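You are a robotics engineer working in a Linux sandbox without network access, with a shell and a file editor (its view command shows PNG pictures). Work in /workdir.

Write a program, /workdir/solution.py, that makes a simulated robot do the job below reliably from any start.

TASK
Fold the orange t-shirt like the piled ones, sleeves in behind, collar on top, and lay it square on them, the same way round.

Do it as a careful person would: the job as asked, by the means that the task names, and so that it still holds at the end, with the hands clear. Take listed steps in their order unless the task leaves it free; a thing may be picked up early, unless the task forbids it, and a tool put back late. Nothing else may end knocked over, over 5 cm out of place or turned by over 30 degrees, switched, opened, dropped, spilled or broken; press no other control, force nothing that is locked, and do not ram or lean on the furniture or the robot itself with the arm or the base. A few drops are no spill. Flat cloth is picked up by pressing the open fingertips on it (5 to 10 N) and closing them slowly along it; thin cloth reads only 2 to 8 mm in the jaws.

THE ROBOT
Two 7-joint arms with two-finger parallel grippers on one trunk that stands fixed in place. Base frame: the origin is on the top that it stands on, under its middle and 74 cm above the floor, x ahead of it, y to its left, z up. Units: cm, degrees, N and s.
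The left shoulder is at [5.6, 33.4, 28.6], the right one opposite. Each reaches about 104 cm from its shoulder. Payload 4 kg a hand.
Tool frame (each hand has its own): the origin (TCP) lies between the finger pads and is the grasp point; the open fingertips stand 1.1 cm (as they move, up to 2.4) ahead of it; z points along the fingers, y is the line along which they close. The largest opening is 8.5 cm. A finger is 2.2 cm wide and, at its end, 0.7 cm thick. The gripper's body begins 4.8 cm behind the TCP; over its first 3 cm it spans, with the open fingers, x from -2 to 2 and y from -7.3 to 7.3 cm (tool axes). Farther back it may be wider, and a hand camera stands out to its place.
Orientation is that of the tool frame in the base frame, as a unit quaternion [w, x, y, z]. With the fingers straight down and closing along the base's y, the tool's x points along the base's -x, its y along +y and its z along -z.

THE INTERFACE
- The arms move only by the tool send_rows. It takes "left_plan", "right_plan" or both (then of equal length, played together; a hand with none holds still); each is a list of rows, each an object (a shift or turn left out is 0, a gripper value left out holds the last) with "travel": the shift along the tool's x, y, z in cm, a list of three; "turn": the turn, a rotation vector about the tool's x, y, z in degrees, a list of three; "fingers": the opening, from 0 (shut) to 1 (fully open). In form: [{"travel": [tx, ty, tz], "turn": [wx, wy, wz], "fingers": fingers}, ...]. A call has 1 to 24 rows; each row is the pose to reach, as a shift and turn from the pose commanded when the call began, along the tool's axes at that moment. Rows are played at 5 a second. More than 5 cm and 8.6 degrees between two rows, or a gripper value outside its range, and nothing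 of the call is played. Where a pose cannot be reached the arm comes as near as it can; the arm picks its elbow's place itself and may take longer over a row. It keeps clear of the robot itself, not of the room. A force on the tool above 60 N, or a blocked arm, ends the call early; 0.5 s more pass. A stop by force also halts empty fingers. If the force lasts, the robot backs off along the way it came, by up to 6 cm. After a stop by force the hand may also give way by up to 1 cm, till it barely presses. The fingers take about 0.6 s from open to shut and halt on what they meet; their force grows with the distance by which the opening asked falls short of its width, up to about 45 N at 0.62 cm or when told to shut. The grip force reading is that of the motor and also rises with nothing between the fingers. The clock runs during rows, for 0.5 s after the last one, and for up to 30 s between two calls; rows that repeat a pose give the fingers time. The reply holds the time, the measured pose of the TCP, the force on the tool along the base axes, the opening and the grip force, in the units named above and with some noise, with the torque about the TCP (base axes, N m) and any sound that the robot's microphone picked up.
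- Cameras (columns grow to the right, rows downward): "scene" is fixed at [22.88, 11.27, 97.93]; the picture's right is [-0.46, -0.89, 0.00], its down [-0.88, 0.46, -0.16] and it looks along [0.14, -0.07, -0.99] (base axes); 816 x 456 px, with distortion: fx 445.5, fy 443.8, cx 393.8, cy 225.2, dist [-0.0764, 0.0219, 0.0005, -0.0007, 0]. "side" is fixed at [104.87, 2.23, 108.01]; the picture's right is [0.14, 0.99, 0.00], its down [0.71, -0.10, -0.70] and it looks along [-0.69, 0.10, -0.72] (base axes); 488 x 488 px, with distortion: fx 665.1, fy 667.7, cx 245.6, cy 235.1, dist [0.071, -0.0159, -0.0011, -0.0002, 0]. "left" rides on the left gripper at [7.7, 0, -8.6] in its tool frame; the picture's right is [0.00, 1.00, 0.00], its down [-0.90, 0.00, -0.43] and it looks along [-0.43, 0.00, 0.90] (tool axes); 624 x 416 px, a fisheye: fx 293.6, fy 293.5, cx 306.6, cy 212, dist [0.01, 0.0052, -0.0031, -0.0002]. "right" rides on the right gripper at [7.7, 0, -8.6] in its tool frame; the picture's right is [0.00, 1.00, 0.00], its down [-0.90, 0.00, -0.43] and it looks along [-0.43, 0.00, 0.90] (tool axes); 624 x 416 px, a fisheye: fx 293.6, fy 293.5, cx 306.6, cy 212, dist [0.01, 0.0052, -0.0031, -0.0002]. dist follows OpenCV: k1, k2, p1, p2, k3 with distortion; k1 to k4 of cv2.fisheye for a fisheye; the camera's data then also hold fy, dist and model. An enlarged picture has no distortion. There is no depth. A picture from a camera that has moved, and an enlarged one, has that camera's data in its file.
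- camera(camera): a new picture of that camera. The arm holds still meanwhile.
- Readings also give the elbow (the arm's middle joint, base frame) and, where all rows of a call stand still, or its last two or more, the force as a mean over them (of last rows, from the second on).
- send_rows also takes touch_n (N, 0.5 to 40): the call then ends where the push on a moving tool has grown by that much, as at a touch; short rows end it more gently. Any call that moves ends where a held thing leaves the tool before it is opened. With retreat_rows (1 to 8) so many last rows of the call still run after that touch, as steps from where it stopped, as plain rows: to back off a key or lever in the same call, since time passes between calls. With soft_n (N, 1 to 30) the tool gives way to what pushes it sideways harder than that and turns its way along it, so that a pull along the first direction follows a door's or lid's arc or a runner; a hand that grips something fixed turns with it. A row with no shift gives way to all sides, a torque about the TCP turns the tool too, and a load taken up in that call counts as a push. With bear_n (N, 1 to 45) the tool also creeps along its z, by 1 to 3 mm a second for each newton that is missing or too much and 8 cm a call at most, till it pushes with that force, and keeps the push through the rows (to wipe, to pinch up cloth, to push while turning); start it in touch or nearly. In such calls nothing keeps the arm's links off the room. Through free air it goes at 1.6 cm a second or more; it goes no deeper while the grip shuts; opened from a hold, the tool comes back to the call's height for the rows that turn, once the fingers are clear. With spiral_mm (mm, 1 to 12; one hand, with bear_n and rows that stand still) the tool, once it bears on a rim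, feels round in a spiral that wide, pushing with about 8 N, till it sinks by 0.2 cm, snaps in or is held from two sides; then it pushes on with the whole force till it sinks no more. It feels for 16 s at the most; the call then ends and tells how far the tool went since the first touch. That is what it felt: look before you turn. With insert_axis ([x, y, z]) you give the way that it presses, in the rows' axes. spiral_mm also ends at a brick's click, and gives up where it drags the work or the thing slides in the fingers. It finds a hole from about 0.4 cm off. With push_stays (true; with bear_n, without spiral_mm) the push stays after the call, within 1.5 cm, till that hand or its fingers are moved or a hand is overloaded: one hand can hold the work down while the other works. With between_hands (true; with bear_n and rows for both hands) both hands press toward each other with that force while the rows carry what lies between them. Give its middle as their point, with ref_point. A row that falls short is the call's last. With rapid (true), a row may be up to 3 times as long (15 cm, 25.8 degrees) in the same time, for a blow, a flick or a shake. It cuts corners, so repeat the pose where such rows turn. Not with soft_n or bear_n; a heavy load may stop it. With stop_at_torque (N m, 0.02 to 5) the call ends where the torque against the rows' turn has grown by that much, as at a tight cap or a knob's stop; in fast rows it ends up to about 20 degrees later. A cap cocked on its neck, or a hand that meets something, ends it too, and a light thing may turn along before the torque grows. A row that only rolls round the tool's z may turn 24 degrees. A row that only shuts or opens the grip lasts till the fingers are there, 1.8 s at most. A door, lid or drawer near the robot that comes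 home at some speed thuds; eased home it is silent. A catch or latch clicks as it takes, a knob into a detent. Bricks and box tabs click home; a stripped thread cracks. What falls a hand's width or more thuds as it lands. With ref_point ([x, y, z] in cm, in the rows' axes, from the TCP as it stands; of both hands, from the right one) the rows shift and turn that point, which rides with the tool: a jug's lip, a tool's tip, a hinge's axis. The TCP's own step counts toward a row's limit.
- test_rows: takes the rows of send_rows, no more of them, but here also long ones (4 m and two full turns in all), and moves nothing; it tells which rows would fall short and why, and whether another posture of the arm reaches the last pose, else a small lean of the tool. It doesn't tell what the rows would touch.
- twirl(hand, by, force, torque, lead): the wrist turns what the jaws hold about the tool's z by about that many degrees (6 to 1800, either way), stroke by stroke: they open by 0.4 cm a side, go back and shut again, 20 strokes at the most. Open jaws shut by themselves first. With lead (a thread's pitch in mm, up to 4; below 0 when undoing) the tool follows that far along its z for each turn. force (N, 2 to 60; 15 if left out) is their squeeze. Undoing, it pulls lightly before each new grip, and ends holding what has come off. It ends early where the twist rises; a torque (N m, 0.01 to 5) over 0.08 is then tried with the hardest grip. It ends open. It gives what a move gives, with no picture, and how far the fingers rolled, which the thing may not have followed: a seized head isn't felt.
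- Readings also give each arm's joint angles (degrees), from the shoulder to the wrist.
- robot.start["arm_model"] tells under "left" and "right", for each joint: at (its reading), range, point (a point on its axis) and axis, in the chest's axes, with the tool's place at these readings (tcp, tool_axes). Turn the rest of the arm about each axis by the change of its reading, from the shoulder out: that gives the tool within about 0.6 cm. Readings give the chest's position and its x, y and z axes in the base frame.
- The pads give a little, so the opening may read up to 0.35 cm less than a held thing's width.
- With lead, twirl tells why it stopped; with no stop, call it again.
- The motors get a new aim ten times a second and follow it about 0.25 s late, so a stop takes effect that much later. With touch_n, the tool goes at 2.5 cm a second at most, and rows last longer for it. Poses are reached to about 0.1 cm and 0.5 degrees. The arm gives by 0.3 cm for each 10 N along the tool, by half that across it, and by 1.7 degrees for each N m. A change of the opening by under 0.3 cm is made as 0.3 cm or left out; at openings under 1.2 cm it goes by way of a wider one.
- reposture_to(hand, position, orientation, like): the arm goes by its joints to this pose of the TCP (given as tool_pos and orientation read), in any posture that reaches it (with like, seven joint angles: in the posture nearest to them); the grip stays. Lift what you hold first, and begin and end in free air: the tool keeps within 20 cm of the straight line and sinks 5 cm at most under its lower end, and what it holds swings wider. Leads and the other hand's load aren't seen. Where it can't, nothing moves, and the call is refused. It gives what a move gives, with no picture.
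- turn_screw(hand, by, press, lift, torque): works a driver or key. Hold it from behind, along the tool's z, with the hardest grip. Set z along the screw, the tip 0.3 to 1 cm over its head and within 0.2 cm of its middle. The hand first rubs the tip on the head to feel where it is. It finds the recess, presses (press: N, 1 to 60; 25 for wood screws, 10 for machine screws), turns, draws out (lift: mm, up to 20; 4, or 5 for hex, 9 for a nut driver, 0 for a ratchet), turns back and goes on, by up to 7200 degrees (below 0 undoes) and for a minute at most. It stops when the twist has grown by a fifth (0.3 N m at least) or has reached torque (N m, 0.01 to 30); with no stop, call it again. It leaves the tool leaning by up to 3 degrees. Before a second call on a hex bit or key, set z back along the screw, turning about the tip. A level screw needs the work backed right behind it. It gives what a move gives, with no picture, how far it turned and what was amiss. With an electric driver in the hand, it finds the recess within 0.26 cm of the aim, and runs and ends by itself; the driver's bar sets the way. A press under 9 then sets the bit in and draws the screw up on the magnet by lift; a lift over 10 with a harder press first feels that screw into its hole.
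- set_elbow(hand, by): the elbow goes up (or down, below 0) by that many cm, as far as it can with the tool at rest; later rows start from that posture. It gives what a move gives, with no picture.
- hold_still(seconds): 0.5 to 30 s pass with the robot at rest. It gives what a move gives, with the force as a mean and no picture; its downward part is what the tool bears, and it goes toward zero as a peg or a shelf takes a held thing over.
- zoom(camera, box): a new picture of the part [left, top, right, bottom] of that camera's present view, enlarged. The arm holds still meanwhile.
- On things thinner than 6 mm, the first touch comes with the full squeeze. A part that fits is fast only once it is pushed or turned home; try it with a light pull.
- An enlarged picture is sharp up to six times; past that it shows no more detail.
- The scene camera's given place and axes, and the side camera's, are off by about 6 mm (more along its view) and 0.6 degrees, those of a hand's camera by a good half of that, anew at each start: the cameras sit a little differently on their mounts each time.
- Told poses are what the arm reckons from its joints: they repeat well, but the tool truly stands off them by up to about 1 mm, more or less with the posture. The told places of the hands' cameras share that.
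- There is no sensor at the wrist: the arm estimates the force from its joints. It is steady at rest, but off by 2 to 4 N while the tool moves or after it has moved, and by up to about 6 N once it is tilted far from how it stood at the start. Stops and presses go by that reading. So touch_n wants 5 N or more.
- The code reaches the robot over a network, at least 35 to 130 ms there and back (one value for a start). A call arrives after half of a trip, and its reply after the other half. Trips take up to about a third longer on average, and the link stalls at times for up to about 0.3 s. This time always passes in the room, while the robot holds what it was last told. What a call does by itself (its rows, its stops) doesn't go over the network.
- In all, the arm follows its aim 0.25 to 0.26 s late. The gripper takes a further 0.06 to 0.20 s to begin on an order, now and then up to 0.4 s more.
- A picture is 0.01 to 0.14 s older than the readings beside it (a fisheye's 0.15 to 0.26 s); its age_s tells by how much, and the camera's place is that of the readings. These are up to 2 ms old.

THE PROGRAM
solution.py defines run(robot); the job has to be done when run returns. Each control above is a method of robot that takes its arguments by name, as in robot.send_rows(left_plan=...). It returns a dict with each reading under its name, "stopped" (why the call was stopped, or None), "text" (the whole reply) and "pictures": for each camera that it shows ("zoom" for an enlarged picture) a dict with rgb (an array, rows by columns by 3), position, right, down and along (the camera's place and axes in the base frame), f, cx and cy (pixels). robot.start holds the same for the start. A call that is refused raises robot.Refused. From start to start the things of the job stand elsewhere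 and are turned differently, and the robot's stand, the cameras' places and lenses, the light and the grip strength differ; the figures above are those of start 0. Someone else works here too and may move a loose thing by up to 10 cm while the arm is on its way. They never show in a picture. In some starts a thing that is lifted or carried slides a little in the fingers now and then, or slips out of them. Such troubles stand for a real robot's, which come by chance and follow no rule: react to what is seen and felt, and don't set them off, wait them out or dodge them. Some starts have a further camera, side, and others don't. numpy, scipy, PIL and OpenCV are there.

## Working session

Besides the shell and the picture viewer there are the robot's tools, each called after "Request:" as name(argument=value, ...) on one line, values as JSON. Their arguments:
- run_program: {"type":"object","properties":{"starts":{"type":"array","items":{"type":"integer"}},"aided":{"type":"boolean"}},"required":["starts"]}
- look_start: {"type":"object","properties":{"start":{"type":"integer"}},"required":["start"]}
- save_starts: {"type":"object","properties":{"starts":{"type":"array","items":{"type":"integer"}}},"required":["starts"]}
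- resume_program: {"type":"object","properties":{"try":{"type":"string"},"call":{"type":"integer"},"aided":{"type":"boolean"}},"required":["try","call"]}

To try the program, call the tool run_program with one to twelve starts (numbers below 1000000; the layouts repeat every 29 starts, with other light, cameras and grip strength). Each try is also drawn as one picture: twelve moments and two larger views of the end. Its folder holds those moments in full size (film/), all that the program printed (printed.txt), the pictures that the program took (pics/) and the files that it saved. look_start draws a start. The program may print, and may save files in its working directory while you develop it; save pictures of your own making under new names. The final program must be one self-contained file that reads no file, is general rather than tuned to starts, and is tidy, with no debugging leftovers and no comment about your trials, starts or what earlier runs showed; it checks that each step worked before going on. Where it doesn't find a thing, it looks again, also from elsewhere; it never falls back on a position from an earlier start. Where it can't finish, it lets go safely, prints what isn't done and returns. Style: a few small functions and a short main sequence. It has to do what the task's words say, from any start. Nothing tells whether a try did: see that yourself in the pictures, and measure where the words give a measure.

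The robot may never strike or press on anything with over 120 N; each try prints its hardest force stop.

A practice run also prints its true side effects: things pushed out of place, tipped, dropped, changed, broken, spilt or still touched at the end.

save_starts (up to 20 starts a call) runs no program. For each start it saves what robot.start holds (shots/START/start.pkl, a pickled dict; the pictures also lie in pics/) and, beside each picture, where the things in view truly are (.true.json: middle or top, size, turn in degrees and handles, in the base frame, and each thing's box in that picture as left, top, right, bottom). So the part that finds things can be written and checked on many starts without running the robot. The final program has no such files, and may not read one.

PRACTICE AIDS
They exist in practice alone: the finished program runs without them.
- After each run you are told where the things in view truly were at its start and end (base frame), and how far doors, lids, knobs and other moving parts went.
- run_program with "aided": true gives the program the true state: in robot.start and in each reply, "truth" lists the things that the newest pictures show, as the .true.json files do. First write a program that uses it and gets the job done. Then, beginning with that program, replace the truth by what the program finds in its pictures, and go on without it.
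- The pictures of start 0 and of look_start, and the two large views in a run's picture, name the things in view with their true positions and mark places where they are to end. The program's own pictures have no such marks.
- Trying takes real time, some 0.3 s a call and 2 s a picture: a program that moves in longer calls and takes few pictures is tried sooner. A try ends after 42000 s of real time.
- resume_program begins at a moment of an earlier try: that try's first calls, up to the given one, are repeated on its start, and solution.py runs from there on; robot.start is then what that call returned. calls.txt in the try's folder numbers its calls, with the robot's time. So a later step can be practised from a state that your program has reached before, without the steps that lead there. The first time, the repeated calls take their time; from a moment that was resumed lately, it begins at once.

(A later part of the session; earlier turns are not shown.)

```bash
cd /workdir; cat dev/cloth.py dev/world.py dev/bench.py
```

```text
import numpy as np,cv2
from scipy.spatial import Delaunay
from scipy.spatial.transform import Rotation as Rot
from jit import C
xy=lambda z:np.stack([np.real(z),np.imag(z)],-1)
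HALF=[-1.7,-1.4+2.6j,5.35j,-4.2+14j,-12.7+24.3j,-18.6+20.3j,-17.4+15.3j,-41.5+15.3j]
def mesh(h,kind):
    poly=np.array(HALF+list(np.conj(HALF[:0:-1]))); P=xy(poly).astype(np.float32); ins=lambda z:cv2.pointPolygonTest(P,(z.real,z.imag),True)
    b=np.concatenate([p+(q-p)*np.arange(n)/n for p,q in zip(poly,np.roll(poly,-1)) for n in [max(1,round(abs(q-p)/h))]])
    hy=30.6/round(30.6/h); hx=24.1/round(24.1/h); rng=np.random.default_rng(1)
    if kind=='grid': g=[complex(-41.5+i*hx,-15.3+j*hy+(1e-3*(i%2)*(-1)**j)) for i in range(40) for j in range(-10,40)]
    else: g=[complex(-41.5+i*h*.866,-15.3+(j+.5*(i%2))*hy)+.12*h*complex(*rng.normal(size=2)) for i in range(40) for j in range(-10,40)]
    uv=np.r_[b,[z for z in g if ins(z)>.48*h]]; T=Delaunay(xy(uv)).simplices; T=np.array([t for t in T if ins(uv[t].mean())>.2])
    sg=((uv[T[:,1]]-uv[T[:,0]]).conj()*(uv[T[:,2]]-uv[T[:,0]])).imag; T[sg<0]=T[sg<0][:,::-1]
    return uv,T,np.abs(sg)/2
def contact(idx,w,d,dist):  # push points apart along d with friction
    return ''.join('    '+l+'\n' for l in [f'nr={d}/({dist}+1e-9); pen=min(TH-{dist},0.02)*KC','rel='+'+'.join(f'({a})*(Q[{i}]-P[{i}])' for i,a in zip(idx,w)),
      'rel=rel-nr*dot(rel,nr); u=nr*pen-rel*min(1.0,MUS*pen/(sqrt(dot(rel,rel))+1e-12))','u=u/('+'+'.join(f'({a})*({a})*IM[{i}]' for i,a in zip(idx,w))+')']+[f'Q[{i}]+=u*(({a})*IM[{i}])' for i,a in zip(idx,w)])
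SEG='''d1=Q[b]-Q[a]; d2=Q[d]-Q[c]; r=Q[a]-Q[c]; aa=dot(d1,d1); ee=dot(d2,d2); ff=dot(d2,r); cc=dot(d1,r); bb=dot(d1,d2)
s=min(max((bb*ff-cc*ee)/(aa*ee-bb*bb+1e-6),0.0),1.0); t=min(max((bb*s+ff)/ee,0.0),1.0); s=min(max((bb*t-cc)/aa,0.0),1.0); g=r+d1*s-d2*t; dd=dot(g,g)'''
TRI='''d1=Q[c]-Q[b]; d2=Q[d]-Q[b]; r=Q[a]-Q[b]; aa=dot(d1,d1); ee=dot(d2,d2); bb=dot(d1,d2); cc=dot(d1,r); ff=dot(d2,r); dd=1.0/(aa*ee-bb*bb+1e-9)
s=(ee*cc-bb*ff)*dd; t=(aa*ff-bb*cc)*dd; g=r-d1*s-d2*t; dd=dot(g,g)'''
ind=lambda t,n:''.join(' '*n+l+'\n' for l in t.strip('\n').split('\n'))
BROAD='''
for i in range(NT):
  p=(Q[T[3*i]]+Q[T[3*i+1]]+Q[T[3*i+2]])/3.0; TC[i]=p
for i in range(NE): EC[i]=(Q[E[2*i]]+Q[E[2*i+1]])*0.5
M=PAR[0]; n=0
for i in range(NT):
  p=TC[i]; R=TR[i]+M; R=R*R; b=T[3*i]; c=T[3*i+1]; d=T[3*i+2]
  for a in range(N):
    r=Q[a]-p
    if dot(r,r)<R and a!=b and a!=c and a!=d:
'''+ind(TRI,6)+'''
      lo=-0.05-(M-TH)/HH
      if dd<M*M and s>lo and t>lo and 1.0-s-t>lo and n<MAXC:
        VT[4*n]=a; VT[4*n+1]=b; VT[4*n+2]=c; VT[4*n+3]=d; n+=1
CN[0]=n; n=0
for i in range(NE):
  p=EC[i]; R=L[i]*0.5+M; a=E[2*i]; b=E[2*i+1]
  for j in range(i+1,NE):
    r=EC[j]-p; R2=R+L[j]*0.5
    if dot(r,r)<R2*R2:
      c=E[2*j]; d=E[2*j+1]
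      if a!=c and a!=d and b!=c and b!=d:
'''+ind(SEG,8)+'''
        if dd<M*M and n<MAXC:
          EE[4*n]=a; EE[4*n+1]=b; EE[4*n+2]=c; EE[4*n+3]=d; n+=1
CN[1]=n
'''
STEP='''
for it in range(CN[2]):
  f=(it+1.0)/CN[2]
  for k in range(NH):
    a=H[4*k]; b=H[4*k+1]; c=H[4*k+2]; d=H[4*k+3]; w=HK[k]
    g=(Q[a]+V[a]*BD)*X(w)+(Q[b]+V[b]*BD)*Y(w)+(Q[c]+V[c]*BD)*Z(w)+(Q[d]+V[d]*BD)*W(w)
    F[a]-=g*X(w); F[b]-=g*Y(w); F[c]-=g*Z(w); F[d]-=g*W(w)
  for i in range(N):
    v=V[i]; v=v+(F[i]*IM[i]-vec(0.0,0.0,981.0)-v*DRAG-NR[i]*(dot(NR[i],v)*AIR))*DT; F[i]=0.0; P[i]=Q[i]; Q[i]+=v*DT
  for k in range(NE):
    a=E[2*k]; b=E[2*k+1]; g=Q[a]-Q[b]; l=sqrt(dot(g,g))+1e-9; u=g*((L[k]-l)/(l*(IM[a]+IM[b])))
    if l<L[k]: u=u*KCOMP
    else: u=u*KS
    Q[a]+=u*IM[a]; Q[b]-=u*IM[b]
  for k in range(CN[0]):
    a=VT[4*k]; b=VT[4*k+1]; c=VT[4*k+2]; d=VT[4*k+3]
'''+ind(TRI,4)+'''
    if dd>TH*TH or s<0.0 or t<0.0 or s+t>1.0: continue
    dd=sqrt(dd)
'''+contact('abcd',['1.0','s+t-1.0','-s','-t'],'g','dd')+'''
  for k in range(CN[1]):
    a=EE[4*k]; b=EE[4*k+1]; c=EE[4*k+2]; d=EE[4*k+3]
'''+ind(SEG,4)+'''
    if dd>TH*TH: continue
    dd=sqrt(dd)
'''+contact('abcd',['1.0-s','s','t-1.0','-t'],'g','dd')+'''
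  for k in range(CN[4]):
    j=BS[2*k]; o=6*BS[2*k+1]; a=SI[3*j]; b=SI[3*j+1]; c=SI[3*j+2]; w=SW[j]
    p=Q[a]*X(w)+Q[b]*Y(w)+Q[c]*Z(w); r=p-BOX[o]-BOX[o+5]*f; r=vec(dot(r,BOX[o+1]),dot(r,BOX[o+2]),dot(r,BOX[o+3])); hs=BOX[o+4]; rad=BR[BS[2*k+1]]
    g=r-max(min(r,hs),-hs); dd=sqrt(dot(g,g))
    if dd>rad or dd<1e-6: continue
    nr=(BOX[o+1]*X(g)+BOX[o+2]*Y(g)+BOX[o+3]*Z(g))/dd; pen=min(rad-dd,0.03)
    rel=p-P[a]*X(w)-P[b]*Y(w)-P[c]*Z(w)-BOX[o+5]/CN[2]; rel=rel-nr*dot(rel,nr)
    u=(nr*pen-rel*min(1.0,BM[BS[2*k+1]]*pen/(sqrt(dot(rel,rel))+1e-12)))/dot(w,w); Q[a]+=u*X(w); Q[b]+=u*Y(w); Q[c]+=u*Z(w)
  for k in range(CN[3]):
    a=PI[3*k]; b=PI[3*k+1]; c=PI[3*k+2]; w=PW[k]
    u=(PA[k]+(PB[k]-PA[k])*f-Q[a]*X(w)-Q[b]*Y(w)-Q[c]*Z(w))*KP/dot(w,w); Q[a]+=u*X(w); Q[b]+=u*Y(w); Q[c]+=u*Z(w); PF[k]+=u
  for i in range(N):
    pen=FL[i]-Z(Q[i])
    if pen>0.0:
      rel=(Q[i]-P[i])*vec(1.0,1.0,0.0); Q[i]+=vec(0.0,0.0,pen)-rel*min(1.0,MUT*pen/(sqrt(dot(rel,rel))+1e-12))
    v=(Q[i]-P[i])/DT; V[i]=v*min(1.0,250.0/(sqrt(dot(v,v))+1e-9))
'''
RASTER='''
for k in range(NT):
  a=SP[T[3*k]]; b=SP[T[3*k+1]]; c=SP[T[3*k+2]]; lo=max(min(a,b,c),0.0); hi=min(max(a,b,c)+1.0,SZ[0]); ar=Z(cross(b-a,c-a))
  if abs(ar)<1e-9: continue
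  for y in range(int(Y(lo)),int(Y(hi))):
    for x in range(int(X(lo)),int(X(hi))):
      p=vec(x,y,0.0); s=Z(cross(p-a,c-a))/ar; t=Z(cross(b-a,p-a))/ar
      if s>=0.0 and t>=0.0 and s+t<=1.0:
        z=Z(a+(b-a)*s+(c-a)*t); j=y*CN[5]+x
        if z>Z(IMG[j]): IMG[j]=vec(s,t,z); ID[j]=k
'''
DEF=dict(h=2.3,kind='hex',B=12.0,MUT=.6,MUS=.6,DRAG=1.0,AIR=3.0,KCOMP=.01,KS=1.0,KC=.5,KP=.7,TH=.38,DT=.0005,BD=.002,MUF=.6)
class Cloth:
    def __init__(s,**k):
        s.p=p={**DEF,**k}; s.uv,s.T,A=mesh(p['h'],p['kind']); T=s.T; n=len(s.uv); m=np.bincount(T.ravel(),np.repeat(A/3,3)); m=(m+m.mean())/2; ed={}
        for t in T:
            for j in range(3): ed.setdefault(tuple(sorted((t[j],t[j-1]))),[]).append(t[j-2])
        s.E=E=np.array(list(ed)); H,K=[],[]; cot=lambda a,b:(a*np.conj(b)).real/abs((a*np.conj(b)).imag); s.m=m
        for (i,j),o in ed.items():
            if len(o)==2:
                x0,x1,x2,x3=s.uv[[i,j,*o]]; c1,c2,c3,c4=cot(x1-x0,x2-x0),cot(x1-x0,x3-x0),cot(x0-x1,x2-x1),cot(x0-x1,x3-x1)
                a=(abs(((x1-x0)*np.conj(x2-x0)).imag)+abs(((x1-x0)*np.conj(x3-x0)).imag))/2; H.append([i,j,*o]); K.append(np.array([c3+c4,c1+c2,-c1-c3,-c2-c4])*np.sqrt(981*p['B']/a))
        i32=lambda a:np.ascontiguousarray(a,np.int32).ravel(); z4=lambda n:np.zeros((n,4)); zi=lambda n:np.zeros(n,np.int32)
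        SI=np.r_[np.repeat(np.arange(n)[:,None],3,1),E[:,[0,1,1]],E[:,[0,1,1]],T]; SW=np.r_[np.tile([1.,0,0,0],(n,1)),np.tile([1/3,2/3,0,0],(len(E),1)),np.tile([2/3,1/3,0,0],(len(E),1)),np.tile([1/3,1/3,1/3,0],(len(T),1))]
        s.SI,s.SW=SI,SW
        s.e=e=dict({a:float(b) for a,b in p.items() if a.isupper()},N=n,NT=len(T),NE=len(E),NH=len(H),MAXC=30000,HH=p['h']*.8,Q=z4(n),P=z4(n),V=z4(n),F=z4(n),NR=z4(n),IM=1/m,FL=np.full(n,.1),T=i32(T),E=i32(E),H=i32(H),HK=np.array(K),
            L=np.abs(s.uv[E[:,0]]-s.uv[E[:,1]]),TC=z4(len(T)),EC=z4(len(E)),TR=np.abs(s.uv[T]-s.uv[T].mean(1)[:,None]).max(1),VT=zi(120004),EE=zi(120004),CN=zi(8),PAR=np.zeros(4),
            SI=i32(SI),SW=SW.copy(),BS=zi(40000),BOX=z4(6*20),BR=np.zeros(20),BM=np.zeros(20),PI=zi(900),PW=z4(300),PA=z4(300),PB=z4(300),PF=z4(300),SP=z4(n),SZ=z4(1),IMG=z4(720*720),ID=zi(720*720))
        s.broad,s.kernel,s.raster=C(BROAD,e),C(STEP,e),C(RASTER,e); s.x=e['Q'][:,:3]; s.v=e['V'][:,:3]; s.flat(0,1)
    def flat(s,origin,ahead,up=True): s.x[:]=np.c_[xy(origin+ahead*(s.uv if up else s.uv.conj())),np.full(len(s.uv),.1)]; s.v[:]=0
    def normals(s,x=None):
        X=(s.x if x is None else x)[s.T]; f=np.cross(X[:,1]-X[:,0],X[:,2]-X[:,0]); n=np.stack([np.bincount(s.T.ravel(),np.repeat(f[:,k],3)) for k in range(3)],1); return n/(np.linalg.norm(n,axis=1)[:,None]+1e-9),f
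    def step(s,T,pins=None,boxes=(),floor=None):
        "pins: (idx n*3, w n*3, from, to); boxes: (centre, axes rows, half, shift, radius, mu, vertices only)"
        e=s.e; CN=e['CN']; CN[2]=round(T/s.p['DT']); CN[3]=0; s.k=getattr(s,'k',0)+1
        if s.k%3==1: e['NR'][:,:3]=s.normals()[0]
        dv=s.v-s.v.mean(0); e['PAR'][0]=s.p['TH']+min(.12+1.5*T*np.sqrt((dv*dv).sum(1).max()),.6); s.broad()
        if pins is not None:
            i,w,a,b=pins; CN[3]=n=len(i); e['PI'][:3*n]=i.ravel(); e['PW'][:n,:3]=w; e['PA'][:n,:3]=a; e['PB'][:n,:3]=b; e['PF'][:]=0
        if floor is not None: e['FL'][:]=floor(s.x)
        n=0; pts=None; lo,hi=s.x.min(0),s.x.max(0)
        for k,(c,R,hs,sh,rad,mu,vonly) in enumerate(boxes):
            ext=np.abs(R).T@hs+rad+1.5
            if (c+ext<lo).any() or (c-ext>hi).any(): continue
            if not vonly and pts is None: pts=np.einsum('ijk,ij->ik',s.x[s.SI],s.SW[:,:3])
            j=np.flatnonzero((np.abs(((s.x if vonly else pts)-c)@R.T)<hs+rad+1.2).all(1)); e['BOX'][6*k:6*k+6,:3]=[c,*R,hs,sh]; e['BR'][k]=rad; e['BM'][k]=mu
            e['BS'][2*n:2*(n+len(j)):2]=j; e['BS'][2*n+1:2*(n+len(j)):2]=k; n+=len(j)
        CN[4]=n; s.kernel()
    def hits(s,p,d=(0,0,1)):
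        "layers met by the vertical line through p, top first: (tri, bary, z)"
        X=s.x[s.T]; a=X[:,0,:2]; u=X[:,1,:2]-a; v=X[:,2,:2]-a; r=p[:2]-a; cr=lambda a,b:a[:,0]*b[:,1]-a[:,1]*b[:,0]; A=cr(u,v)+1e-12; b1=cr(r,v)/A; b2=cr(u,r)/A
        k=np.flatnonzero((b1>=0)&(b2>=0)&(b1+b2<=1)); W=np.c_[1-b1-b2,b1,b2][k]; z=(X[k,:,2]*W).sum(1); return [(k[j],W[j],z[j]) for j in np.argsort(-z)]
    def draw(s,sp,H,W,x=None):
        "rasterise screen points (col,row,nearness): mask, uv, normal (3), front?, position"
        e=s.e; x=s.x if x is None else x; e['SP'][:,:3]=sp; e['SZ'][0]=[W,H,0,0]; e['CN'][5]=W; e['IMG'][:H*W]=-1e9; e['ID'][:H*W]=-1; s.raster()
        ID=e['ID'][:H*W]; m=ID>=0; k=ID[m]; b=e['IMG'][:H*W][m]; w=np.c_[1-b[:,0]-b[:,1],b[:,:2]]; t=s.T[k]; n,f=s.normals(x); S=sp[s.T]; ar=np.cross(S[:,1]-S[:,0],S[:,2]-S[:,0])[:,2]
        f=f/(np.linalg.norm(f,axis=1)[:,None]+1e-9); nn=np.einsum('ijk,ij->ik',n[t],w)+.6*f[k]
        return m.reshape(H,W),(s.uv[t]*w).sum(1),nn/np.linalg.norm(nn,axis=1)[:,None],ar[k]<0,np.einsum('ijk,ij->ik',x[t],w)
    def colours(s,uv,n,front,pos,shade=True):
        col=np.where(front[:,None],[215.,95,40],[190.,75,35]); col[front&(np.abs(uv+12)<3.8)]=(225,210,40)
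        if shade:
            P=xy(np.array(HALF+list(np.conj(HALF[:0:-1])))); z=uv.real+1j*np.abs(uv.imag)
            col[(np.abs(z+.0-3.0)<8.2)|(uv.real<-40)|(((z-HALF[4])/(HALF[5]-HALF[4])).imag<.2)&(z.imag>17)]*=.72
            col*=(.55+.5*np.abs(n@[.45,.35,.82]))[:,None]
        return np.clip(col,0,255)
    def picture(s,centre=None,S=5,half=34,tilt=0,azim=0,extra=None,x=None):
        x=s.x if x is None else x; c=np.r_[(x.max(0)+x.min(0))[:2]/2,x[:,2].max()/2*bool(tilt)] if centre is None else np.r_[centre.real,centre.imag,x[:,2].max()/2*bool(tilt)]
        R=(Rot.from_euler('z',azim,degrees=True)*Rot.from_euler('y',-tilt,degrees=True)).as_matrix(); N=int(2*half*S)
        def pr(p): q=(p-c)@R; return np.stack([N/2-S*q[...,1],N/2-S*q[...,0],q[...,2]],-1)
        im=np.full((N,N,3),(200,175,130),np.uint8)
        for X in range(-20,90,10):
            for Y in range(-80,81,10): cv2.circle(im,tuple(pr(np.array([X,Y,0]))[:2].astype(int).tolist()),1,(60,60,60),-1)
        for poly,col in (extra or []):
            if len(poly)>2: cv2.fillPoly(im,[pr(poly)[:,:2].astype(np.int32)],col)
        m,*a=s.draw(pr(x),N,N,x); im[m]=s.colours(*a); Z=np.full((N,N),-99.,np.float32); Z[m]=pr(a[3])[:,2]
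        ao=np.clip(cv2.dilate(Z,np.ones((3,3)))-Z,0,1.2)*m; im=(im*(1-.55*ao/1.2)[...,None]).astype(np.uint8)
        for poly,col in (extra or []):
            if len(poly)==2: cv2.line(im,*[tuple(q) for q in pr(poly)[:,:2].astype(int).tolist()],col,3)
        return im[...,::-1].copy()
"""Cloth + two kinematic hands."""
import numpy as np,cv2
from scipy.spatial.transform import Rotation as Rot
from cloth import Cloth,xy,HALF
HANDS=('left','right'); DT=.0125
class Hand:
    def __init__(s,p,R,w=8.5): s.set(p,R); s.w=s.wg=w; s.pins=None; s.grab=None; s.layers=0
    def set(s,p,R): s.goal=np.c_[R.as_matrix(),p]; s.mid=s.goal.copy(); s.M=s.goal.copy()
    @property
    def tip(s): return s.M[:,3]+2.4*s.M[:,2]
class World:
    def __init__(s,layers='top',seed=0,**k):
        s.c=Cloth(**k); s.h={h:Hand(np.array([30,y,45.]),Rot.from_euler('x',180,degrees=True)) for h,y in zip(HANDS,(40,-40))}; s.pile=None; s.top=None; s.layers=layers; s.still=0; s.t=0; s.active=0; s.tension={}; s.wall=None; s.rng=np.random.default_rng(seed)
        s.posts=[(np.array([x,y,10.]),np.eye(3),np.array([0,0,10.]),np.zeros(3),r,.4,True) for x,y,r in ((6,33,4.7),(6,-33,4.7),(0,0,4.5))]; s.onpile=0
    def ground(s,p):
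        z=complex(*p[:2])
        if s.pile is not None:
            q=(z-s.pile[0])/s.pile[1]
            if abs(q.real)<11.4 and abs(q.imag)<9.4: return 4.2
        return 0.
    def floor(s,x):
        if s.top is None: return .1
        d=s.top(x[:,0]+1j*x[:,1]); return .1-np.where(d<0,-d*np.minimum(-d*3,8),0)
    def catch(s,H):
        c=s.c; M=H.M; tip=H.tip; G=[]; n=0; ys=np.linspace(-H.w/2-.25,H.w/2+.25,11)
        for a in (-.8,.8):
            cols=[[q for q in c.hits(tip+a*M[:,0]+y*M[:,1]) if q[2]>tip[2]-1.3 and q[2]<tip[2]+4] for y in ys]; runs=[]
            for j,col in enumerate(cols):
                for rank,(k,w,z) in enumerate(col):
                    uv=(c.uv[c.T[k]]*w).sum(); r=[r for r in runs if r[-1][0]==j-1 and abs(r[-1][3]-uv)<1.5*(ys[1]-ys[0])+.15]
                    r[0].append((j,k,w,uv,rank)) if r else runs.append([(j,k,w,uv,rank)])
            runs=[r for r in runs if (r[-1][0]-r[0][0])*(ys[1]-ys[0])>.7]; bare=not cols[0] or not cols[-1]
            if s.layers=='top' and not bare: runs=[r for r in runs if np.mean([q[4]==0 for q in r])>.4]
            n=max(n,len(runs))
            for r in runs:
                L=ys[r[-1][0]]-ys[r[0][0]]; lift=np.mean([q[4] for q in r])
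                for q,y,up in ((r[0],-.25,0),(r[len(r)//2],0,max(L/2-.3-.35*lift,.2)),(r[-1],.25,0)):
                    p=(c.x[c.T[q[1]]]*q[2][:,None]).sum(0); G.append((c.T[q[1]],q[2],(p-tip)@M[:,:3],[a,y,-up],q[3]))
        H.layers=n
        if G: H.grab=[np.array(a) for a in zip(*G)]+[H.w]
    def target(s,H):
        i,w,a,b,uv,w0=H.grab; f=np.clip(1-(H.w-.4)/(w0-.4),0,1); q=a+(b-a)*[f,f,np.sqrt(1-(1-f)**2)]; return H.tip+q@H.M[:,:3].T
    def fingers(s,H): return [H.M[:,3]+H.M[:,2]*(2.4-1.3*(H.w/8.5)**2-2.45)+H.M[:,1]*sg*(max(H.w,.6)/2+.35) for sg in (-1,1)]
    def tick(s):
        c=s.c; pins=[]; boxes=list(s.posts); busy=False
        if s.pile is not None: o,a=s.pile; boxes.append((np.r_[xy(o),1.6],np.array([[a.real,a.imag,0],[-a.imag,a.real,0],[0,0,1]]),np.array([10.5,8.5,1.7]),np.zeros(3),1.,c.p['MUS'],False))
        if s.wall: boxes.append((np.array([s.wall+2,0,30.]),np.eye(3),np.array([0,90,40.]),np.zeros(3),2.,.4,True))
        for h,H in s.h.items():
            if H.grab and H.wg>H.w+.2: H.grab=None
            if H.wg<H.w-.05 and not H.grab and H.w>.9 and H.tip[2]<s.ground(H.tip)+5 and getattr(H,'pressed',False): s.catch(H); H.pressed=False
            a=H.grab and s.target(H); fa=s.fingers(H)
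            k=1-np.exp(-DT/.07); H.mid+=k*(H.goal-H.mid); H.M+=k*(H.mid-H.M); H.w+=np.clip(H.wg-H.w,-DT*(5 if H.grab else 14),DT*14)
            if H.grab: pins.append((H.grab[0],H.grab[1],a,s.target(H))); busy=True
            else:
                for p,q in zip(fa,s.fingers(H)):
                    if q[2]-p[2]<.04 or H.tip[2]<s.ground(H.tip)+2.5: boxes.append((p,H.M[:,:3].T,np.array([.7,0,2.05]),q-p,.45,c.p['MUF'],False))
                busy|=H.tip[2]<c.x[:,2].max()+.3 and np.abs(c.x[:,:2]-H.tip[:2]).max(1).min()<5 and (np.abs(H.goal-H.M).max()>.02 or H.w!=H.wg)
        s.still=0 if busy or np.abs(c.v).max()>2.5 else s.still+DT; s.t+=DT
        if s.still<.4:
            s.active+=DT; c.step(DT,[np.concatenate(a) for a in zip(*pins)] if pins else None,boxes,s.floor); n=0
            for h,H in s.h.items():
                if H.grab: m=len(H.grab[0]); s.tension[h]=np.hypot(*c.e['PF'][n:n+m,:2].sum(0))*c.m.mean()/c.m.sum()/DT/c.p['DT']/981; n+=m
        else: c.v[:]=0
    def wait(s,T):
        for _ in range(round(T/DT)): s.tick()
    def rest_z(s,H):
        "height of the shut tip when the fingers touch"
        z=[]
        for sg in (-1,1):
            p=H.tip+sg*H.M[:,1]*(H.w/2+.35); g=s.ground(p); n=len([q for q in s.c.hits(p) if q[2]>g-.5]); z.append(g+.05+(n>0)*.15+.36*max(n-1,0))
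        return max(z)+1.1*abs(H.M[2,0])-1.3*(H.w/8.5)**2
    def play(s,rows,touch=False,tail=.6):
        "rows: [{hand:(p,R,w or None)}]; tell if stopped"
        for row in rows:
            A={h:s.h[h].goal.copy() for h in row}; B={h:np.c_[R.as_matrix(),p] for h,(p,R,w) in row.items()}
            T=max(.2,max(np.linalg.norm(A[h][:,3]-B[h][:,3]) for h in row)/2.5*touch); n=round(T/DT)
            for h,(p,R,w) in row.items():
                if w is not None: s.h[h].wg=w
            for k in range(1,n+1):
                for h in row: s.h[h].goal=A[h]+(B[h]-A[h])*k/n
                s.tick()
                if touch:
                    stop=False
                    for h in row:
                        H=s.h[h]
                        if H.grab: stop|=s.tension[h]>TAUT
                        elif k%4==0 or k==n:
                            z=s.rest_z(H); t=H.goal[2,3]+2.4*H.goal[2,2]
                            if t<z: H.goal[2,3]+=z-t; stop=H.pressed=True
                    if stop: s.wait(tail); return True
        s.wait(tail); return False
    def extras(s):
        ex=[]
        if s.pile is not None: ex.append((np.c_[xy(s.pile[0]+s.pile[1]*np.array([-11.4-9.4j,-11.4+9.4j,9.5+9.4j,11.4+5.3j,9.7+2j,9.7-2j,11.4-5.3j,9.5-9.4j])),np.full(8,4.2)],(50,100,170)))
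        for H in s.h.values():
            for p in s.fingers(H): ex.append((np.array([p+2.4*H.M[:,2],p-2.4*H.M[:,2]]),(0,0,0)))
        return ex
    def picture(s,**k): return s.c.picture(extra=s.extras(),**k)
    def at(s,z): k,w=s.c.locate(z); return (s.c.x[s.c.T[k]]*w[:,None]).sum(0)
TAUT=5.
def locate(c,z):
    U=c.uv[c.T]; cr=lambda a,b:(a.conj()*b).imag; A=cr(U[:,1]-U[:,0],U[:,2]-U[:,0]); b1=cr(z-U[:,0],U[:,2]-U[:,0])/A; b2=cr(U[:,1]-U[:,0],z-U[:,0])/A; W=np.c_[1-b1-b2,b1,b2]; k=W.min(1).argmax(); return k,W[k]
Cloth.locate=locate
import os; os.environ['OMP_NUM_THREADS']='1'
import sys,time; sys.path.insert(0,'/workdir/dev')
from world import *; from sheet import sheet; from multiprocessing import Pool
cv2.setNumThreads(1)
heading=lambda d:np.exp(1j*np.radians(d)); bearing=lambda z:np.degrees(np.angle(z))
def P(place,height,yaw,lean=0): return np.stack(np.broadcast_arrays(np.real(place),np.imag(place),height,yaw,np.real(lean),np.imag(lean)),-1).astype(float)
def turned(p): return Rot.from_rotvec([p[5],-p[4],0],degrees=True)*Rot.from_euler('xz',[180,p[3]],degrees=True)
CL=[dict(B=7),dict(B=13),dict(B=22),dict(B=10,h=1.9),dict(B=8,h=2.55,kind='grid'),dict(B=14,h=2.0,kind='grid',MUS=.4,MUT=.9)]
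class Bench(World):
    def __init__(s,**k): super().__init__(**k); s.p={}; s.film=[]
    def put(s,poses,w):
        for h in HANDS:
            p=poses.get(h,P(99,60,0)); R=turned(p); s.h[h].set(p[:3]-R.apply([0,0,2.4]),R); s.h[h].w=s.h[h].wg=w; s.p[h]=p.copy()
    def go(s,ways,w=None,step=4.4,touch=False,tail=.6):
        ways={h:np.vstack([s.p[h],way]) for h,way in ways.items()}; legs=np.abs(np.diff(list(ways.values()),axis=1))
        cnt=np.ceil(np.maximum(np.linalg.norm(legs[...,:3],axis=2)/step,(np.linalg.norm(legs[...,4:],axis=2)+legs[...,3])/8.2).max(0)+1e-6).astype(int)
        ts=np.concatenate([k+np.arange(1,c+1)/c for k,c in enumerate(cnt)]); ws=np.repeat(np.broadcast_to(np.array(w,object),cnt.shape),cnt); rows=[]
        for t,w in zip(ts,ws):
            row={}
            for h,way in ways.items(): p=np.array([np.interp(t,np.arange(len(way)),c) for c in way.T]); R=turned(p); row[h]=(p[:3]-R.apply([0,0,2.4]),R,w)
            rows.append(row)
        r=s.play(rows,touch,tail)
        for h,way in ways.items(): s.p[h]=way[-1].copy(); g=s.h[h].goal; s.p[h][:3]=g[:,3]+2.4*g[:,2]
        return r
    def pinch(s,grips,gape=3,shift=0):
        "grips: {hand: pose at z=0 where the shut fingers end}; shift: where the open hand starts from"
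        sh={h:P(shift[h] if isinstance(shift,dict) else shift,0,0) for h in grips}
        s.put({h:g+sh[h]+P(0,s.ground(g)+6,0) for h,g in grips.items()},gape); s.go({h:[s.p[h]-P(0,3,0)] for h in grips},tail=0)
        s.go({h:[s.p[h]-P(0,.01,0)] for h in grips},tail=0)
        for h in grips: s.go({h:[s.p[h]-P(0,4.5,0)]},touch=True,tail=.25)
        s.go({h:s.p[h]-np.array([.33,.66,1,1])[:,None]*sh[h] for h in grips},[gape*.7,gape*.4,.4,0],tail=.3)
    def shot(s,**k): s.film.append(s.picture(**k))
    def heights(s,S=4,half=30,centre=None):
        c=s.c; o=(c.x.max(0)+c.x.min(0))/2 if centre is None else np.r_[xy(centre),0]; N=2*half*S; m,uv,n,front,pos=c.draw(np.c_[N/2-S*(c.x[:,1]-o[1]),N/2-S*(c.x[:,0]-o[0]),c.x[:,2]],N,N); return uv,n,front,pos
def table(f,variants,cloths=CL,out='/workdir/tmp/a.png',w=None,fmt=str):
    jobs=[(v,k) for v in variants for k in cloths]
    with Pool(2) as p: R=p.starmap(f,jobs,1)
    n=len(cloths)
    for j,v in enumerate(variants): print(j,v,' | '.join(fmt(r[0]) for r in R[j*n:j*n+n]))
    m=len(R[0][1])
    if m: cv2.imwrite(out,sheet([R[j*n+i][1][q] for j in range(len(variants)) for q in range(m) for i in range(n)],n,w,[j if i==0 else '' for j in range(len(variants)) for q in range(m) for i in range(n)]))
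```

```bash
cd /workdir; cat dev/mock1.py dev/harness.py dev/variants.py dev/build.py dev/story.py tmp/v.py; cat tmp/b1.py
```

```text
import sys,os,pickle,json,time,types,numpy as np,cv2
os.environ.setdefault('OMP_NUM_THREADS','1'); cv2.setNumThreads(1)
sys.path.insert(0,'/workdir/dev')
from scipy import sparse
from scipy.spatial import Delaunay
from scipy.spatial.transform import Rotation as Rot, Slerp
import cam, build
from sheet import sheet
STAND={**{i:'A' for i in (0,1,3,7,8,10,11,13,14,16,17,19,24,28)},**{i:'B' for i in (2,4,5,6,15,18,20,21,22,23,25,26,27)},9:'C',12:'C'}
def load(*extra):
    S=types.ModuleType('S'); exec(compile(build.build(*extra),'solution.py','exec'),S.__dict__); open('/workdir/tmp/built.py','w').write(build.build(*extra)); return S
def tables(S):
    f='/workdir/tmp/tables.pkl'
    if not os.path.exists(f):
        pickle.dump({k:S.find_table([cam.load(f'/workdir/runs/011_start{n}/pics/{p}.png') for p in ('005_left','006_right')]) for k,n in (('A',290),('B',292),('C',299))},open(f,'wb'))
    return pickle.load(open(f,'rb'))
class Cloth:
    def __init__(s,S):
        half=[-1.7,-1.4+2.6j,S.NECK,S.SHOULDER,S.CUFF,-18.6+20.3j,S.ARMPIT,S.HEM]; poly=np.array(half+list(np.conj(half[:0:-1])))
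        h=1.9; b=np.concatenate([p+(q-p)*np.arange(n)/n for p,q in zip(poly,np.roll(poly,-1)) for n in [max(1,round(abs(q-p)/h))]])
        P=S.xy(poly).astype(np.float32); ins=lambda z:cv2.pointPolygonTest(P,(z.real,z.imag),True)
        g=[complex(-41.5+i*h*.866,(j+.5*(i%2))*h) for i in range(30) for j in range(-15,15)]
        s.uv=np.r_[b,[z for z in g if ins(z)>1.1]]; U=S.xy(s.uv); T=Delaunay(U).simplices; s.T=T=np.array([t for t in T if ins(s.uv[t].mean())>.2])
        ed={}
        for t in T:
            for k in range(3): ed.setdefault(tuple(sorted((t[k],t[k-1]))),[]).append(t[k-2])
        E=np.array(list(ed)); n=len(U); m=len(E)
        s.D=sparse.csr_matrix((np.r_[np.ones(m),-np.ones(m)],(np.r_[np.arange(m),np.arange(m)],np.r_[E[:,0],E[:,1]])),(m,n)); s.Dt=s.D.T.tocsr(); s.l0=np.abs(s.D@s.uv)
        K=np.zeros((n,n)); cot=lambda a,b:(a*np.conj(b)).real/abs((a*np.conj(b)).imag)
        for (i,j),o in ed.items():
            if len(o)==2:
                x0,x1,x2,x3=s.uv[[i,j,*o]]; c1,c2,c3,c4=cot(x1-x0,x2-x0),cot(x1-x0,x3-x0),cot(x0-x1,x2-x1),cot(x0-x1,x3-x1)
                A=(abs(((x1-x0)*np.conj(x2-x0)).imag)+abs(((x1-x0)*np.conj(x3-x0)).imag))/2
                k=np.array([c3+c4,c1+c2,-c1-c3,-c2-c4]); K[np.ix_([i,j,*o],[i,j,*o])]+=np.outer(k,k)/A
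        s.K=sparse.csr_matrix(K*981*7.0/(h*h*.866)); s.x=np.c_[U,np.full(n,.1)]; s.v=0*s.x; s.air=np.zeros(n); s.t=0; s.f=0*s.x
        c=s.uv[T].mean(1); s.print=np.abs(c+12)<3.8; s.sg=np.sign(((s.uv[T[:,1]]-s.uv[T[:,0]]).conj()*(s.uv[T[:,2]]-s.uv[T[:,0]])).imag)
    def step(s,T,pins,floor):
        dt=1/1400; N=round(T/dt); x,v=s.x,s.v; x0=[x[i].copy() for i,_ in pins]
        for k in range(N):
            if k%20==0: fl=floor(x)
            d=s.D@x; l=np.sqrt(np.einsum('ij,ij->i',d,d)); f=-(s.Dt@(d*(5e5*(1-s.l0/l))[:,None]))-s.K@(x+.001*v); f[:,2]-=981
            v+=dt*(f-4*v); nx=x[:,2]+dt*v[:,2]; hit=(nx<fl)
            if hit.any():
                dv=np.minimum((fl-nx)/dt,np.abs(v[:,2])+10)*hit; v[:,2]+=dv; sp=np.hypot(v[:,0],v[:,1])+1e-9; v[:,:2]*=np.maximum(0,1-.5*dv/sp)[:,None]
            for (i,p),a in zip(pins,x0): v[i]=(a+(p-a)*(k+1)/N-x[i])/dt
            x+=dt*v
        s.t+=T; s.air[x[:,2]>fl+1.5]=s.t; s.f=f
class Mock:
    class Refused(Exception): pass
    def __init__(s,S,i,name=None):
        s.S=S; s.start=pickle.load(open(f'/workdir/shots/{i%29}/start.pkl','rb')); s.st={k:v for k,v in s.start.items() if k!='pictures'}
        tr=json.load(open(f'/workdir/shots/{i%29}/pics/000_scene.true.json'))['things']; b=[t for t in tr if 'blue' in t['name']][0]
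        s.top,s.foreign=tables(S)[STAND[i%29]]; S.find_table=lambda p:(s.top,s.foreign); S.from_above=s.above
        a=S.heading(b['yaw']+90); s.pile=S.Frame(complex(*b['centre'][:2]),a)
        s.c=c=Cloth(S); s.pins={}; s.film=[]; s.worst={}; s.cpu=0; s.touched=0; s.notes=[]; s.n=0
        f='/workdir/tmp/heap.pkl'
        if not os.path.exists(f):
            z=c.uv+20; z=z*np.exp(1.1j*(1-np.abs(z)/30))*.42; c.x=np.c_[S.xy(z),.1+0*z.real]; l0=c.l0
            c.x=np.c_[S.xy(c.uv),0*z.real+.1]
            for o,d,r in ((-27,1,.3),(9j,-1j,.4),(-9,-1+.3j,.5),(-13j,1j-.6,.5)):
                F=S.Frame(o,S.unit(d)); q=F.local(c.x[:,0]+1j*c.x[:,1]); m=q.real<0
                if o==-13j: m&=c.uv.real<-22
                q=np.where(m,-q.real+1j*q.imag,q); c.x[:,:2]=S.xy(F.world(q)); c.x[m,2]+=r; c.air[m]+=1
            c.x[:,2]+=np.random.rand(len(c.x))*.3; c.step(2,[],lambda x:0*x[:,2]+.1); pickle.dump((c.x,c.air),open(f,'wb'))
        c.x,c.air=pickle.load(open(f,'rb')); c.v*=0; c.t=5; z=c.x[:,0]+1j*c.x[:,1]; z-=z.mean(); s1=z[np.argmin(np.abs(c.uv-np.conj(S.CUFF)))]
        o=tr[0]; ctr=complex(*o['centre'][:2]); tip=complex(*o['own_corners'][3][:2]); z=(z-s1)*S.unit(tip-ctr)/S.unit(s1)+tip+2*S.unit(tip-ctr); c.x[:,:2]=S.xy(z)
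        s.clock=time.process_time()
    def floor(s,x):
        z=x[:,0]+1j*x[:,1]; q=s.pile.local(z); e=np.minimum(11.4-np.abs(q.real),9.4-np.abs(q.imag)); return .1+4.2*np.clip(e+1,0,1)
    def R(s,h): return Rot.from_quat(np.roll(s.st[h+'_orientation'],-1))
    def tip(s,h): return np.array(s.st[h+'_tool_pos'])+s.R(h).apply([0,0,2.4])
    def put(s,h,p,R): s.st[h+'_tool_pos']=list(p); s.st[h+'_orientation']=list(np.roll(R.as_quat(),1))
    def begin(s): d=time.process_time()-s.clock; s.cpu+=d; s.st['time_s']+=d; s.touched+=d*bool(s.pins); s.st['stopped']=None; s.n+=1; assert s.st['time_s']<TMAX
    def end(s,**k): s.clock=time.process_time(); return dict(s.st,text='',**k)
    def reposture_to(s,hand,position,orientation,like=None):
        s.begin(); s.st[hand+'_tool_pos']=position; s.st[hand+'_orientation']=orientation; s.st['time_s']+=8; return s.end()
    def hold_still(s,seconds): s.begin(); s.advance(seconds); return s.end()
    def advance(s,T):
        s.st['time_s']+=T; s.touched+=T*bool(s.pins)
        if s.pins or np.abs(s.c.v).mean()>.15: s.c.step(T,[(i,s.tip(h)+s.R(h).apply(o)) for h,(i,o) in s.pins.items()],s.floor)
    def audit(s):
        S=s.S; B={}
        for h in S.HANDS:
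            r=S.Rig.__new__(S.Rig); r.state=s.st; t=s.tip(h); r.yaw={h:S.bearing(complex(*t[:2])-S.BASE[h])}; P=r.pose(h); k,B[h]=S.posture(h,P); s.note('strain',k[0],(h,P.round()))
            s.note('wall',B[h][0,:10,0].max()+3 if s.top is tables_c else 0,h)
        s.note('clash',-S.gaps(B['left'],B['right'])[0,0],'')
    def note(s,k,v,what):
        if v<={'strain':8,'wall':70,'clash':-1}[k]: return
        f=sys._getframe(1); st=[]
        while f:
            if f.f_code.co_filename=='solution.py' and f.f_code.co_name not in ('call','move','run','lay_flat'): st.append(f.f_code.co_name[:6])
            f=f.f_back
        k=k[0]+':'+'/'.join(st[::-1][-3:])
        if v>s.worst.get(k,(-99,))[0]: s.worst[k]=(round(float(v)),s.n,what if isinstance(what,str) else what[0][0]+str(what[1].astype(int).tolist()).replace(' ',''))
    def send_rows(s,left_plan=None,right_plan=None,touch_n=None,bear_n=None,**k):
        s.begin(); plans={h:p for h,p in (('left',left_plan),('right',right_plan)) if p}; json.dumps(plans)
        assert len({len(p) for p in plans.values()})==1 and all(len(p)<=24 for p in plans.values())
        base={h:(np.array(s.st[h+'_tool_pos']),s.R(h)) for h in plans}
        for rows in zip(*plans.values()):
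            goal={}
            for h,r in zip(plans,rows):
                p0,R0=base[h]; p=p0+R0.apply(r['travel']); R=R0*Rot.from_rotvec(r['turn'],degrees=True); a=np.array(s.st[h+'_tool_pos'])
                assert np.linalg.norm(p-a)<=5 and np.degrees((s.R(h).inv()*R).magnitude())<=8.6,(p-a,np.degrees((s.R(h).inv()*R).magnitude())); goal[h]=(a,p,R)
                if 'fingers' in r:
                    w=r['fingers']*8.5; assert 0<=w<=8.5
                    if w>1 : s.pins.pop(h,None); s.st[h+'_grip_width']=w
                    elif h not in s.pins:
                        t=p+R.apply([0,0,2.4]); q=R.inv().apply(s.c.x-t); d=np.hypot(q[:,0],q[:,1]); i=np.flatnonzero((d<1.45)&(q[:,2]>-2.5)&(q[:,2]<1.6))
                        s.st[h+'_grip_width']=.5*bool(len(i))
                        if len(i): s.pins[h]=(i,q[i]*[1,1,0]-[0,0,.3]); s.notes.append('%s@%s'%(h[0],np.unique(np.round(s.c.uv[i]/6)*6)[:4]))
            n=max(1,int(max(np.linalg.norm(p-a) for a,p,_ in goal.values())/.5)) if touch_n else 1
            for j in range(1,n+1):
                for h,(a,p,R) in goal.items(): s.put(h,a+(p-a)*j/n,R)
                s.advance(.2)
                if touch_n:
                    for h in goal:
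                        t=s.tip(h); fl=s.floor(t[None])[0]
                        if t[2]<=fl+.1: s.put(h,np.array(s.st[h+'_tool_pos'])+[0,0,fl-t[2]],s.R(h)); s.st['stopped']='touch'
                        if h in s.pins and np.hypot(*s.c.f[s.pins[h][0],:2].sum(0))>1.2*981*len(s.c.x): s.st['stopped']='touch'
                    if s.st['stopped']: break
            s.audit()
            if s.st['stopped']: break
        s.advance(.7); return s.end()
    def camera(s,camera):
        if camera in ('scene','side'): s.begin(); return s.end(pictures={})
        s.begin(); R=s.R(camera); pic={k:v for k,v in s.start['pictures'][camera].items() if k!='rgb'}
        pic.update(position=np.array(s.st[camera+'_tool_pos'])+R.apply([7.7,0,-8.6]),right=R.apply([0,1,0]),down=R.apply([-.902,0,-.431]),along=R.apply([-.431,0,.902]),x=s.c.x.copy(),air=s.c.air.copy())
        if pic['position'][2]>35:
            im=s.above(pic,.4,False)[...,::-1].copy()
            for h in s.S.HANDS: t=s.tip(h); cv2.circle(im,(int((t[1]+90)*4),int((t[0]+20)*4)),8,(0,0,0),2)
            s.film.append((im[40:360,100:620][::-1,::-1].copy(),'%d t%d'%(s.n,s.st['time_s'])))
        s.end(); return dict(pictures={camera:pic},text='',stopped=None)
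    def above(s,pic,height,clip=True):
        S=s.S; im=np.where(s.top[...,None],np.uint8([190,165,120]),np.uint8([150,135,115])); C=pic['position']; c=s.c
        def px(P): q=C+(P-C)*((C[2]-height)/np.maximum(C[2]-P[...,2:],1)); return np.rint((q[...,1::-1]-[-90,-20])*4*4).astype(np.int32)
        shape=s.pile.world(np.array([-11-9j,-11+9j,9.5+9j,11+5.3j,9.3+2j,9.3-2j,11-5.3j,9.5-9j])); cv2.fillPoly(im,[px(np.c_[S.xy(shape),np.full(8,3.)])],(50,100,170),shift=2)
        X=pic['x'][c.T]; up=np.cross(X[:,1]-X[:,0],X[:,2]-X[:,0])[:,2]*c.sg>0; Q=px(X)
        for k in np.argsort(pic['air'][c.T].mean(1)+X[:,:,2].mean(1)): cv2.fillConvexPoly(im,Q[k],(215,200,30) if up[k] and c.print[k] else (200,85,35) if up[k] else (170,72,30),shift=2)
        if clip:
            p=cam.project(pic,np.dstack([S.MAP.real,S.MAP.imag,np.full(S.MAP.shape,height)])[::2,::2]); ok=(p[...,0]>0)&(p[...,0]<624)&(p[...,1]>0)&(p[...,1]<416)&~((p[...,1]>290)&(np.abs(p[...,0]-307)<190))
            im=im*ok.repeat(2,0).repeat(2,1)[...,None]
        return im.astype(np.uint8)
def trial(i,extra=(),**consts):
    global tables_c
    S=load(*extra); S.__dict__.update(consts); m=Mock(S,i); tables_c=m.top if STAND[i%29]=='C' else None; t=time.time()
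    S.print=lambda *a,**k:print(*a,**k) if k else m.notes.append(' '.join(map(str,a)))
    pw=S.plan_ways; m.costs=[]
    bc=S.broad_corner
    def bc2(scene,shirt):
        bc(scene,shirt); p=complex(*m.c.x[np.argmin(np.abs(m.c.uv-np.conj(S.CUFF)))][:2]); return S.outermost(scene,shirt,lambda r:-np.abs(r-p))
    S.broad_corner=bc2; pinch=S.pinch
    def pinch2(rig,scene,ways,*a,**k):
        m.notes.append('|%s c%.0f'%(sys._getframe(1).f_code.co_name[:6],sum(S.posture(h,w)[0].sum() for h,w in ways.items()))); return pinch(rig,scene,ways,*a,**k)
    S.pinch=pinch2
    try: S.run(m)
    except Exception:
        import traceback; 'TMAX' in traceback.format_exc() or traceback.print_exc(limit=-4)
    print(i,STAND[i%29],'t %d held %d cpu %.0f wall %d'%(m.st['time_s'],m.touched,m.cpu,time.time()-t),' '.join(n for n in m.notes if V or '@' not in n)[:300],'\n     ',' '.join('%s=%d#%d%s'%(k,*v) for k,v in m.worst.items()),flush=True)
    cv2.imwrite(f'/workdir/tmp/mock{i}.png',sheet([f for f,_ in m.film[2:22]],4,350,[l for _,l in m.film[2:22]])); return m
V=0; TMAX=250
if __name__=='__main__':
    os.chdir('/workdir/tmp'); kw={a.split('=')[0]:eval(a.split('=')[1]) for a in sys.argv[1:] if '=' in a}; V=kw.pop('V',0)
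    for a in sys.argv[1:]:
        if '=' not in a: trial(int(a),**kw)
import time as _time, sys as _sys
_LOG = open('log.txt', 'w'); _T0 = _time.time(); _N = [0]
def log(*a): print(*a, file=_LOG, flush=True)
def _r(v, n=1): return str(np.round(np.asarray(v, float), n).tolist()).replace(' ', '').replace('.0,', ',').replace('.0]', ']')
def _c(z): return '(%.1f,%.1f)' % (np.real(z), np.imag(z))
def _where():
    f = _sys._getframe(2); st = []
    while f:
        if f.f_globals is globals() and not f.f_code.co_name.startswith(('_', '<')) and f.f_code.co_name not in ('call', 'move', 'run', 'picture'): st.append(f.f_code.co_name)
        f = f.f_back
    return '/'.join(st[::-1][-3:])
class _Out(BaseException): pass
_call = Rig.call
def _logged(self, control, **k):
    if _time.time() - _T0 > WALL and not self.holding: raise _Out()
    r = _call(self, control, **k); _N[0] += 1
    head = '%d t%.1f w%d %s %s' % (_N[0], self.state['time_s'], _time.time() - _T0, _where(), k.get('camera', ''))
    if control == 'camera':
        for t in r.get('truth') or []:
            if 'own_corners' in t: head += ' TRUTH own %s neck %s open %s top %s' % (_r(t['own_corners']), _r(t['neck']), t['lies_open'], t['top_z'])
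    else:
        for h in HANDS:
            if h + '_plan' in k or k.get('hand') == h: head += ' | %s %s F%s w%s ff%.0f q%s' % (h[0], _r(self.pose(h)), _r(r[h + '_force'], 0), r[h + '_grip_width'], r[h + '_finger_force'], _r(r[h + '_joint angles'], 0))
        odd = [l for l in r['text'].split('\n') if l and not l.startswith(('left_', 'right_', 'chest', 'time', 'truth'))]
        if r['stopped'] or odd: head += ' !! %s %s' % (r['stopped'], str(odd)[:200] if not r['stopped'] else '')
    log(head); return r
Rig.call = _logged
def _spy(name, after):
    f = globals()[name]
    def _g(*a, **k):
        r = f(*a, **k); after(r, *a, **k); return r
    globals()[name] = _g
def _shots(r, rig, *a, **k):
    for c in ('scene', 'side'):
        if c in rig.robot.start['pictures']: rig.call('camera', camera=c)
_spy('carry', _shots)
_spy('match', lambda r, m, e, *a: log('   match n%d %.2f at %s %.0f area %d' % (sum(map(len, e)), r[1], _c(r[0].origin), bearing(r[0].ahead), area(m))))
_spy('choose_site', lambda r, *a: log('   site %.1f %s %.0f' % (r[0], _c(r[1].origin), bearing(r[1].ahead))))
_spy('find_pile', lambda r, *a: log('   pile', r and '%s %.1f %.1f x %.1f' % (_c(r.frame.origin), bearing(r.frame.ahead), r.length, r.width)))
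_spy('box_round', lambda r, *a: log('   box %s %.1f %.1f x %.1f' % (_c(r.frame.origin), bearing(r.frame.ahead), r.length, r.width)))
_run = run
def run(robot):
    v = VARIANTS.get(robot.start['left_tool_pos'][0], {}); globals().update(v); log(v)
    try: _run(robot)
    except _Out: print('wall')
    except Exception:
        import traceback; log(traceback.format_exc()); print('EXC')
WALL = 6000
VARIANTS = {}
import sys,pickle; sys.path.insert(0,'/workdir/dev'); import build
def write(V,wall=5400,extra=''):
    T={}
    for i,v in V.items():
        s=pickle.load(open(f'/workdir/shots/{i}/start.pkl','rb')); T[s['left_tool_pos'][0]]=v; print(i,'side' in s['pictures'],end='; ')
    assert len(T)==len(V)
    open('/workdir/solution.py','w').write(build.build('harness.py')+'WALL = %d\nVARIANTS = %r\n'%(wall,T)+extra)
import sys
src=''.join(open('/workdir/src/'+f).read() for f in ('a_base.py','b_see.py','c_arm.py','d_job.py'))
def build(*extra): return src+''.join('\n\n'+open('/workdir/dev/'+e).read() for e in extra)
if __name__=='__main__': open('/workdir/solution.py','w').write(build(*sys.argv[1:]))
import sys,glob,os,re; sys.path.insert(0,'/workdir/dev')
from cam import *; from sheet import sheet; from tops import grid
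def orange(a):
    a=a.astype(float)+6; return (np.log(a[...,0]/a[...,1])>0.4)&(a[...,0]>60)
def story(run,S=5,half=34,cols=4,lo=0,hi=999,out=None,dedupe=True):
    ims,labs,last=[],[],None
    for f in sorted(glob.glob(f'/workdir/runs/{run}/pics/*_left.png')+glob.glob(f'/workdir/runs/{run}/pics/*_right.png')):
        n=int(os.path.basename(f)[:3]); p=load(f)
        if p['position'][2]<42 or n==0 or not lo<=n<=hi: continue
        m=orange(top(p,(-10,90),(-80,80),1,0.5))
        if m.sum()<200: continue
        if dedupe and last is not None and (m^last).sum()<0.1*m.sum(): continue
        last=m
        r,c=np.nonzero(m); x=int(90-np.median(r)); y=int(80-np.median(c))
        xr,yr=(x-half,x+half),(y-half,y+half)
        ims.append(grid(top(p,xr,yr,S,0.5),xr,yr,S)); labs.append(os.path.basename(f)[:-4])
    cv2.imwrite(out or '/workdir/tmp/story.png',sheet(ims,cols,None,labs)); print(labs)
if __name__=='__main__':
    k=dict(a.split('=') for a in sys.argv[2:]); story(sys.argv[1],**{a:(b if a=='out' else eval(b)) for a,b in k.items()})
import sys; sys.path.insert(0,'/workdir/dev'); from variants import write
write({9:dict(GAPE=3.5,SHOULDER_GRIP=12.5,FACE_UP=8,FINISH=3),12:dict(GAPE=3.0,SHOULDER_GRIP=10,FACE_UP=-8,FINISH=5),
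5:dict(GAPE=3.5,SHOULDER_GRIP=12.5,FACE_UP=-8,FINISH=1),20:dict(GAPE=3.0,SHOULDER_GRIP=10,FACE_UP=8,FINISH=6),
24:dict(GAPE=4.2,SHOULDER_GRIP=14,FACE_UP=0,FINISH=1),10:dict(GAPE=3.5,SHOULDER_GRIP=11,FACE_UP=0,FINISH=3)},4800)
import sys; sys.path.insert(0,'/workdir/dev')
from bench import *
def side(b,sg,v):
    strip=v.get('strip',9.0); gape=v.get('gape',3); out=1j*sg; tang=v.get('tang'); end=v.get('end',1.4); lean=v.get('lean',0)
    tips=[-15.3+22.6j*sg,v.get('hemx',-39)+15.3j*sg]; inset=v.get('inset',.9 if tang else gape-.3)
    a=np.radians([0,45,90,135,180]); ways={}
    for h,t in zip(HANDS,tips):
        g=t-out*inset; r=abs(g.imag)-strip; z=(v.get('arc',.8)*r+.5)*np.sin(a)+end*a/np.pi
        ways[h]=P(g-out*(r+v.get('more',0)/2)*(1-np.cos(a)),z,90 if tang else 0,-out*lean*(np.cos(a) if tang else (np.cos(a)-1)/2))
    b.pinch({h:w[0] for h,w in ways.items()},gape,0 if tang else out*gape/2*v.get('sh',.85))
    b.go({h:w[1:] for h,w in ways.items()},step=3)
    sw=v.get('sweep',4.5); dz=v.get('dz',[0,.2,.8])
    b.go({h:b.p[h]+P(-out*sw*np.array([0,.5,1,1]),[*dz,8],0) for h in HANDS},v.get('open',2.5)); b.wait(.5)
def f(v,k):
    b=Bench(**k); b.c.flat(0,1,False)
    for sg in (1,-1): side(b,sg,v)
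    uv,n,front,pos=b.heights(); b.shot(S=5,half=24)
    return '%.1f %.1f w%.0f'%(pos[:,2].max(),pos[:,2].mean(),np.ptp(pos[:,1])),[i[:,45:-45] .transpose(1,0,2) for i in b.film]
if __name__=='__main__':
    table(f,eval(sys.argv[1]))
```

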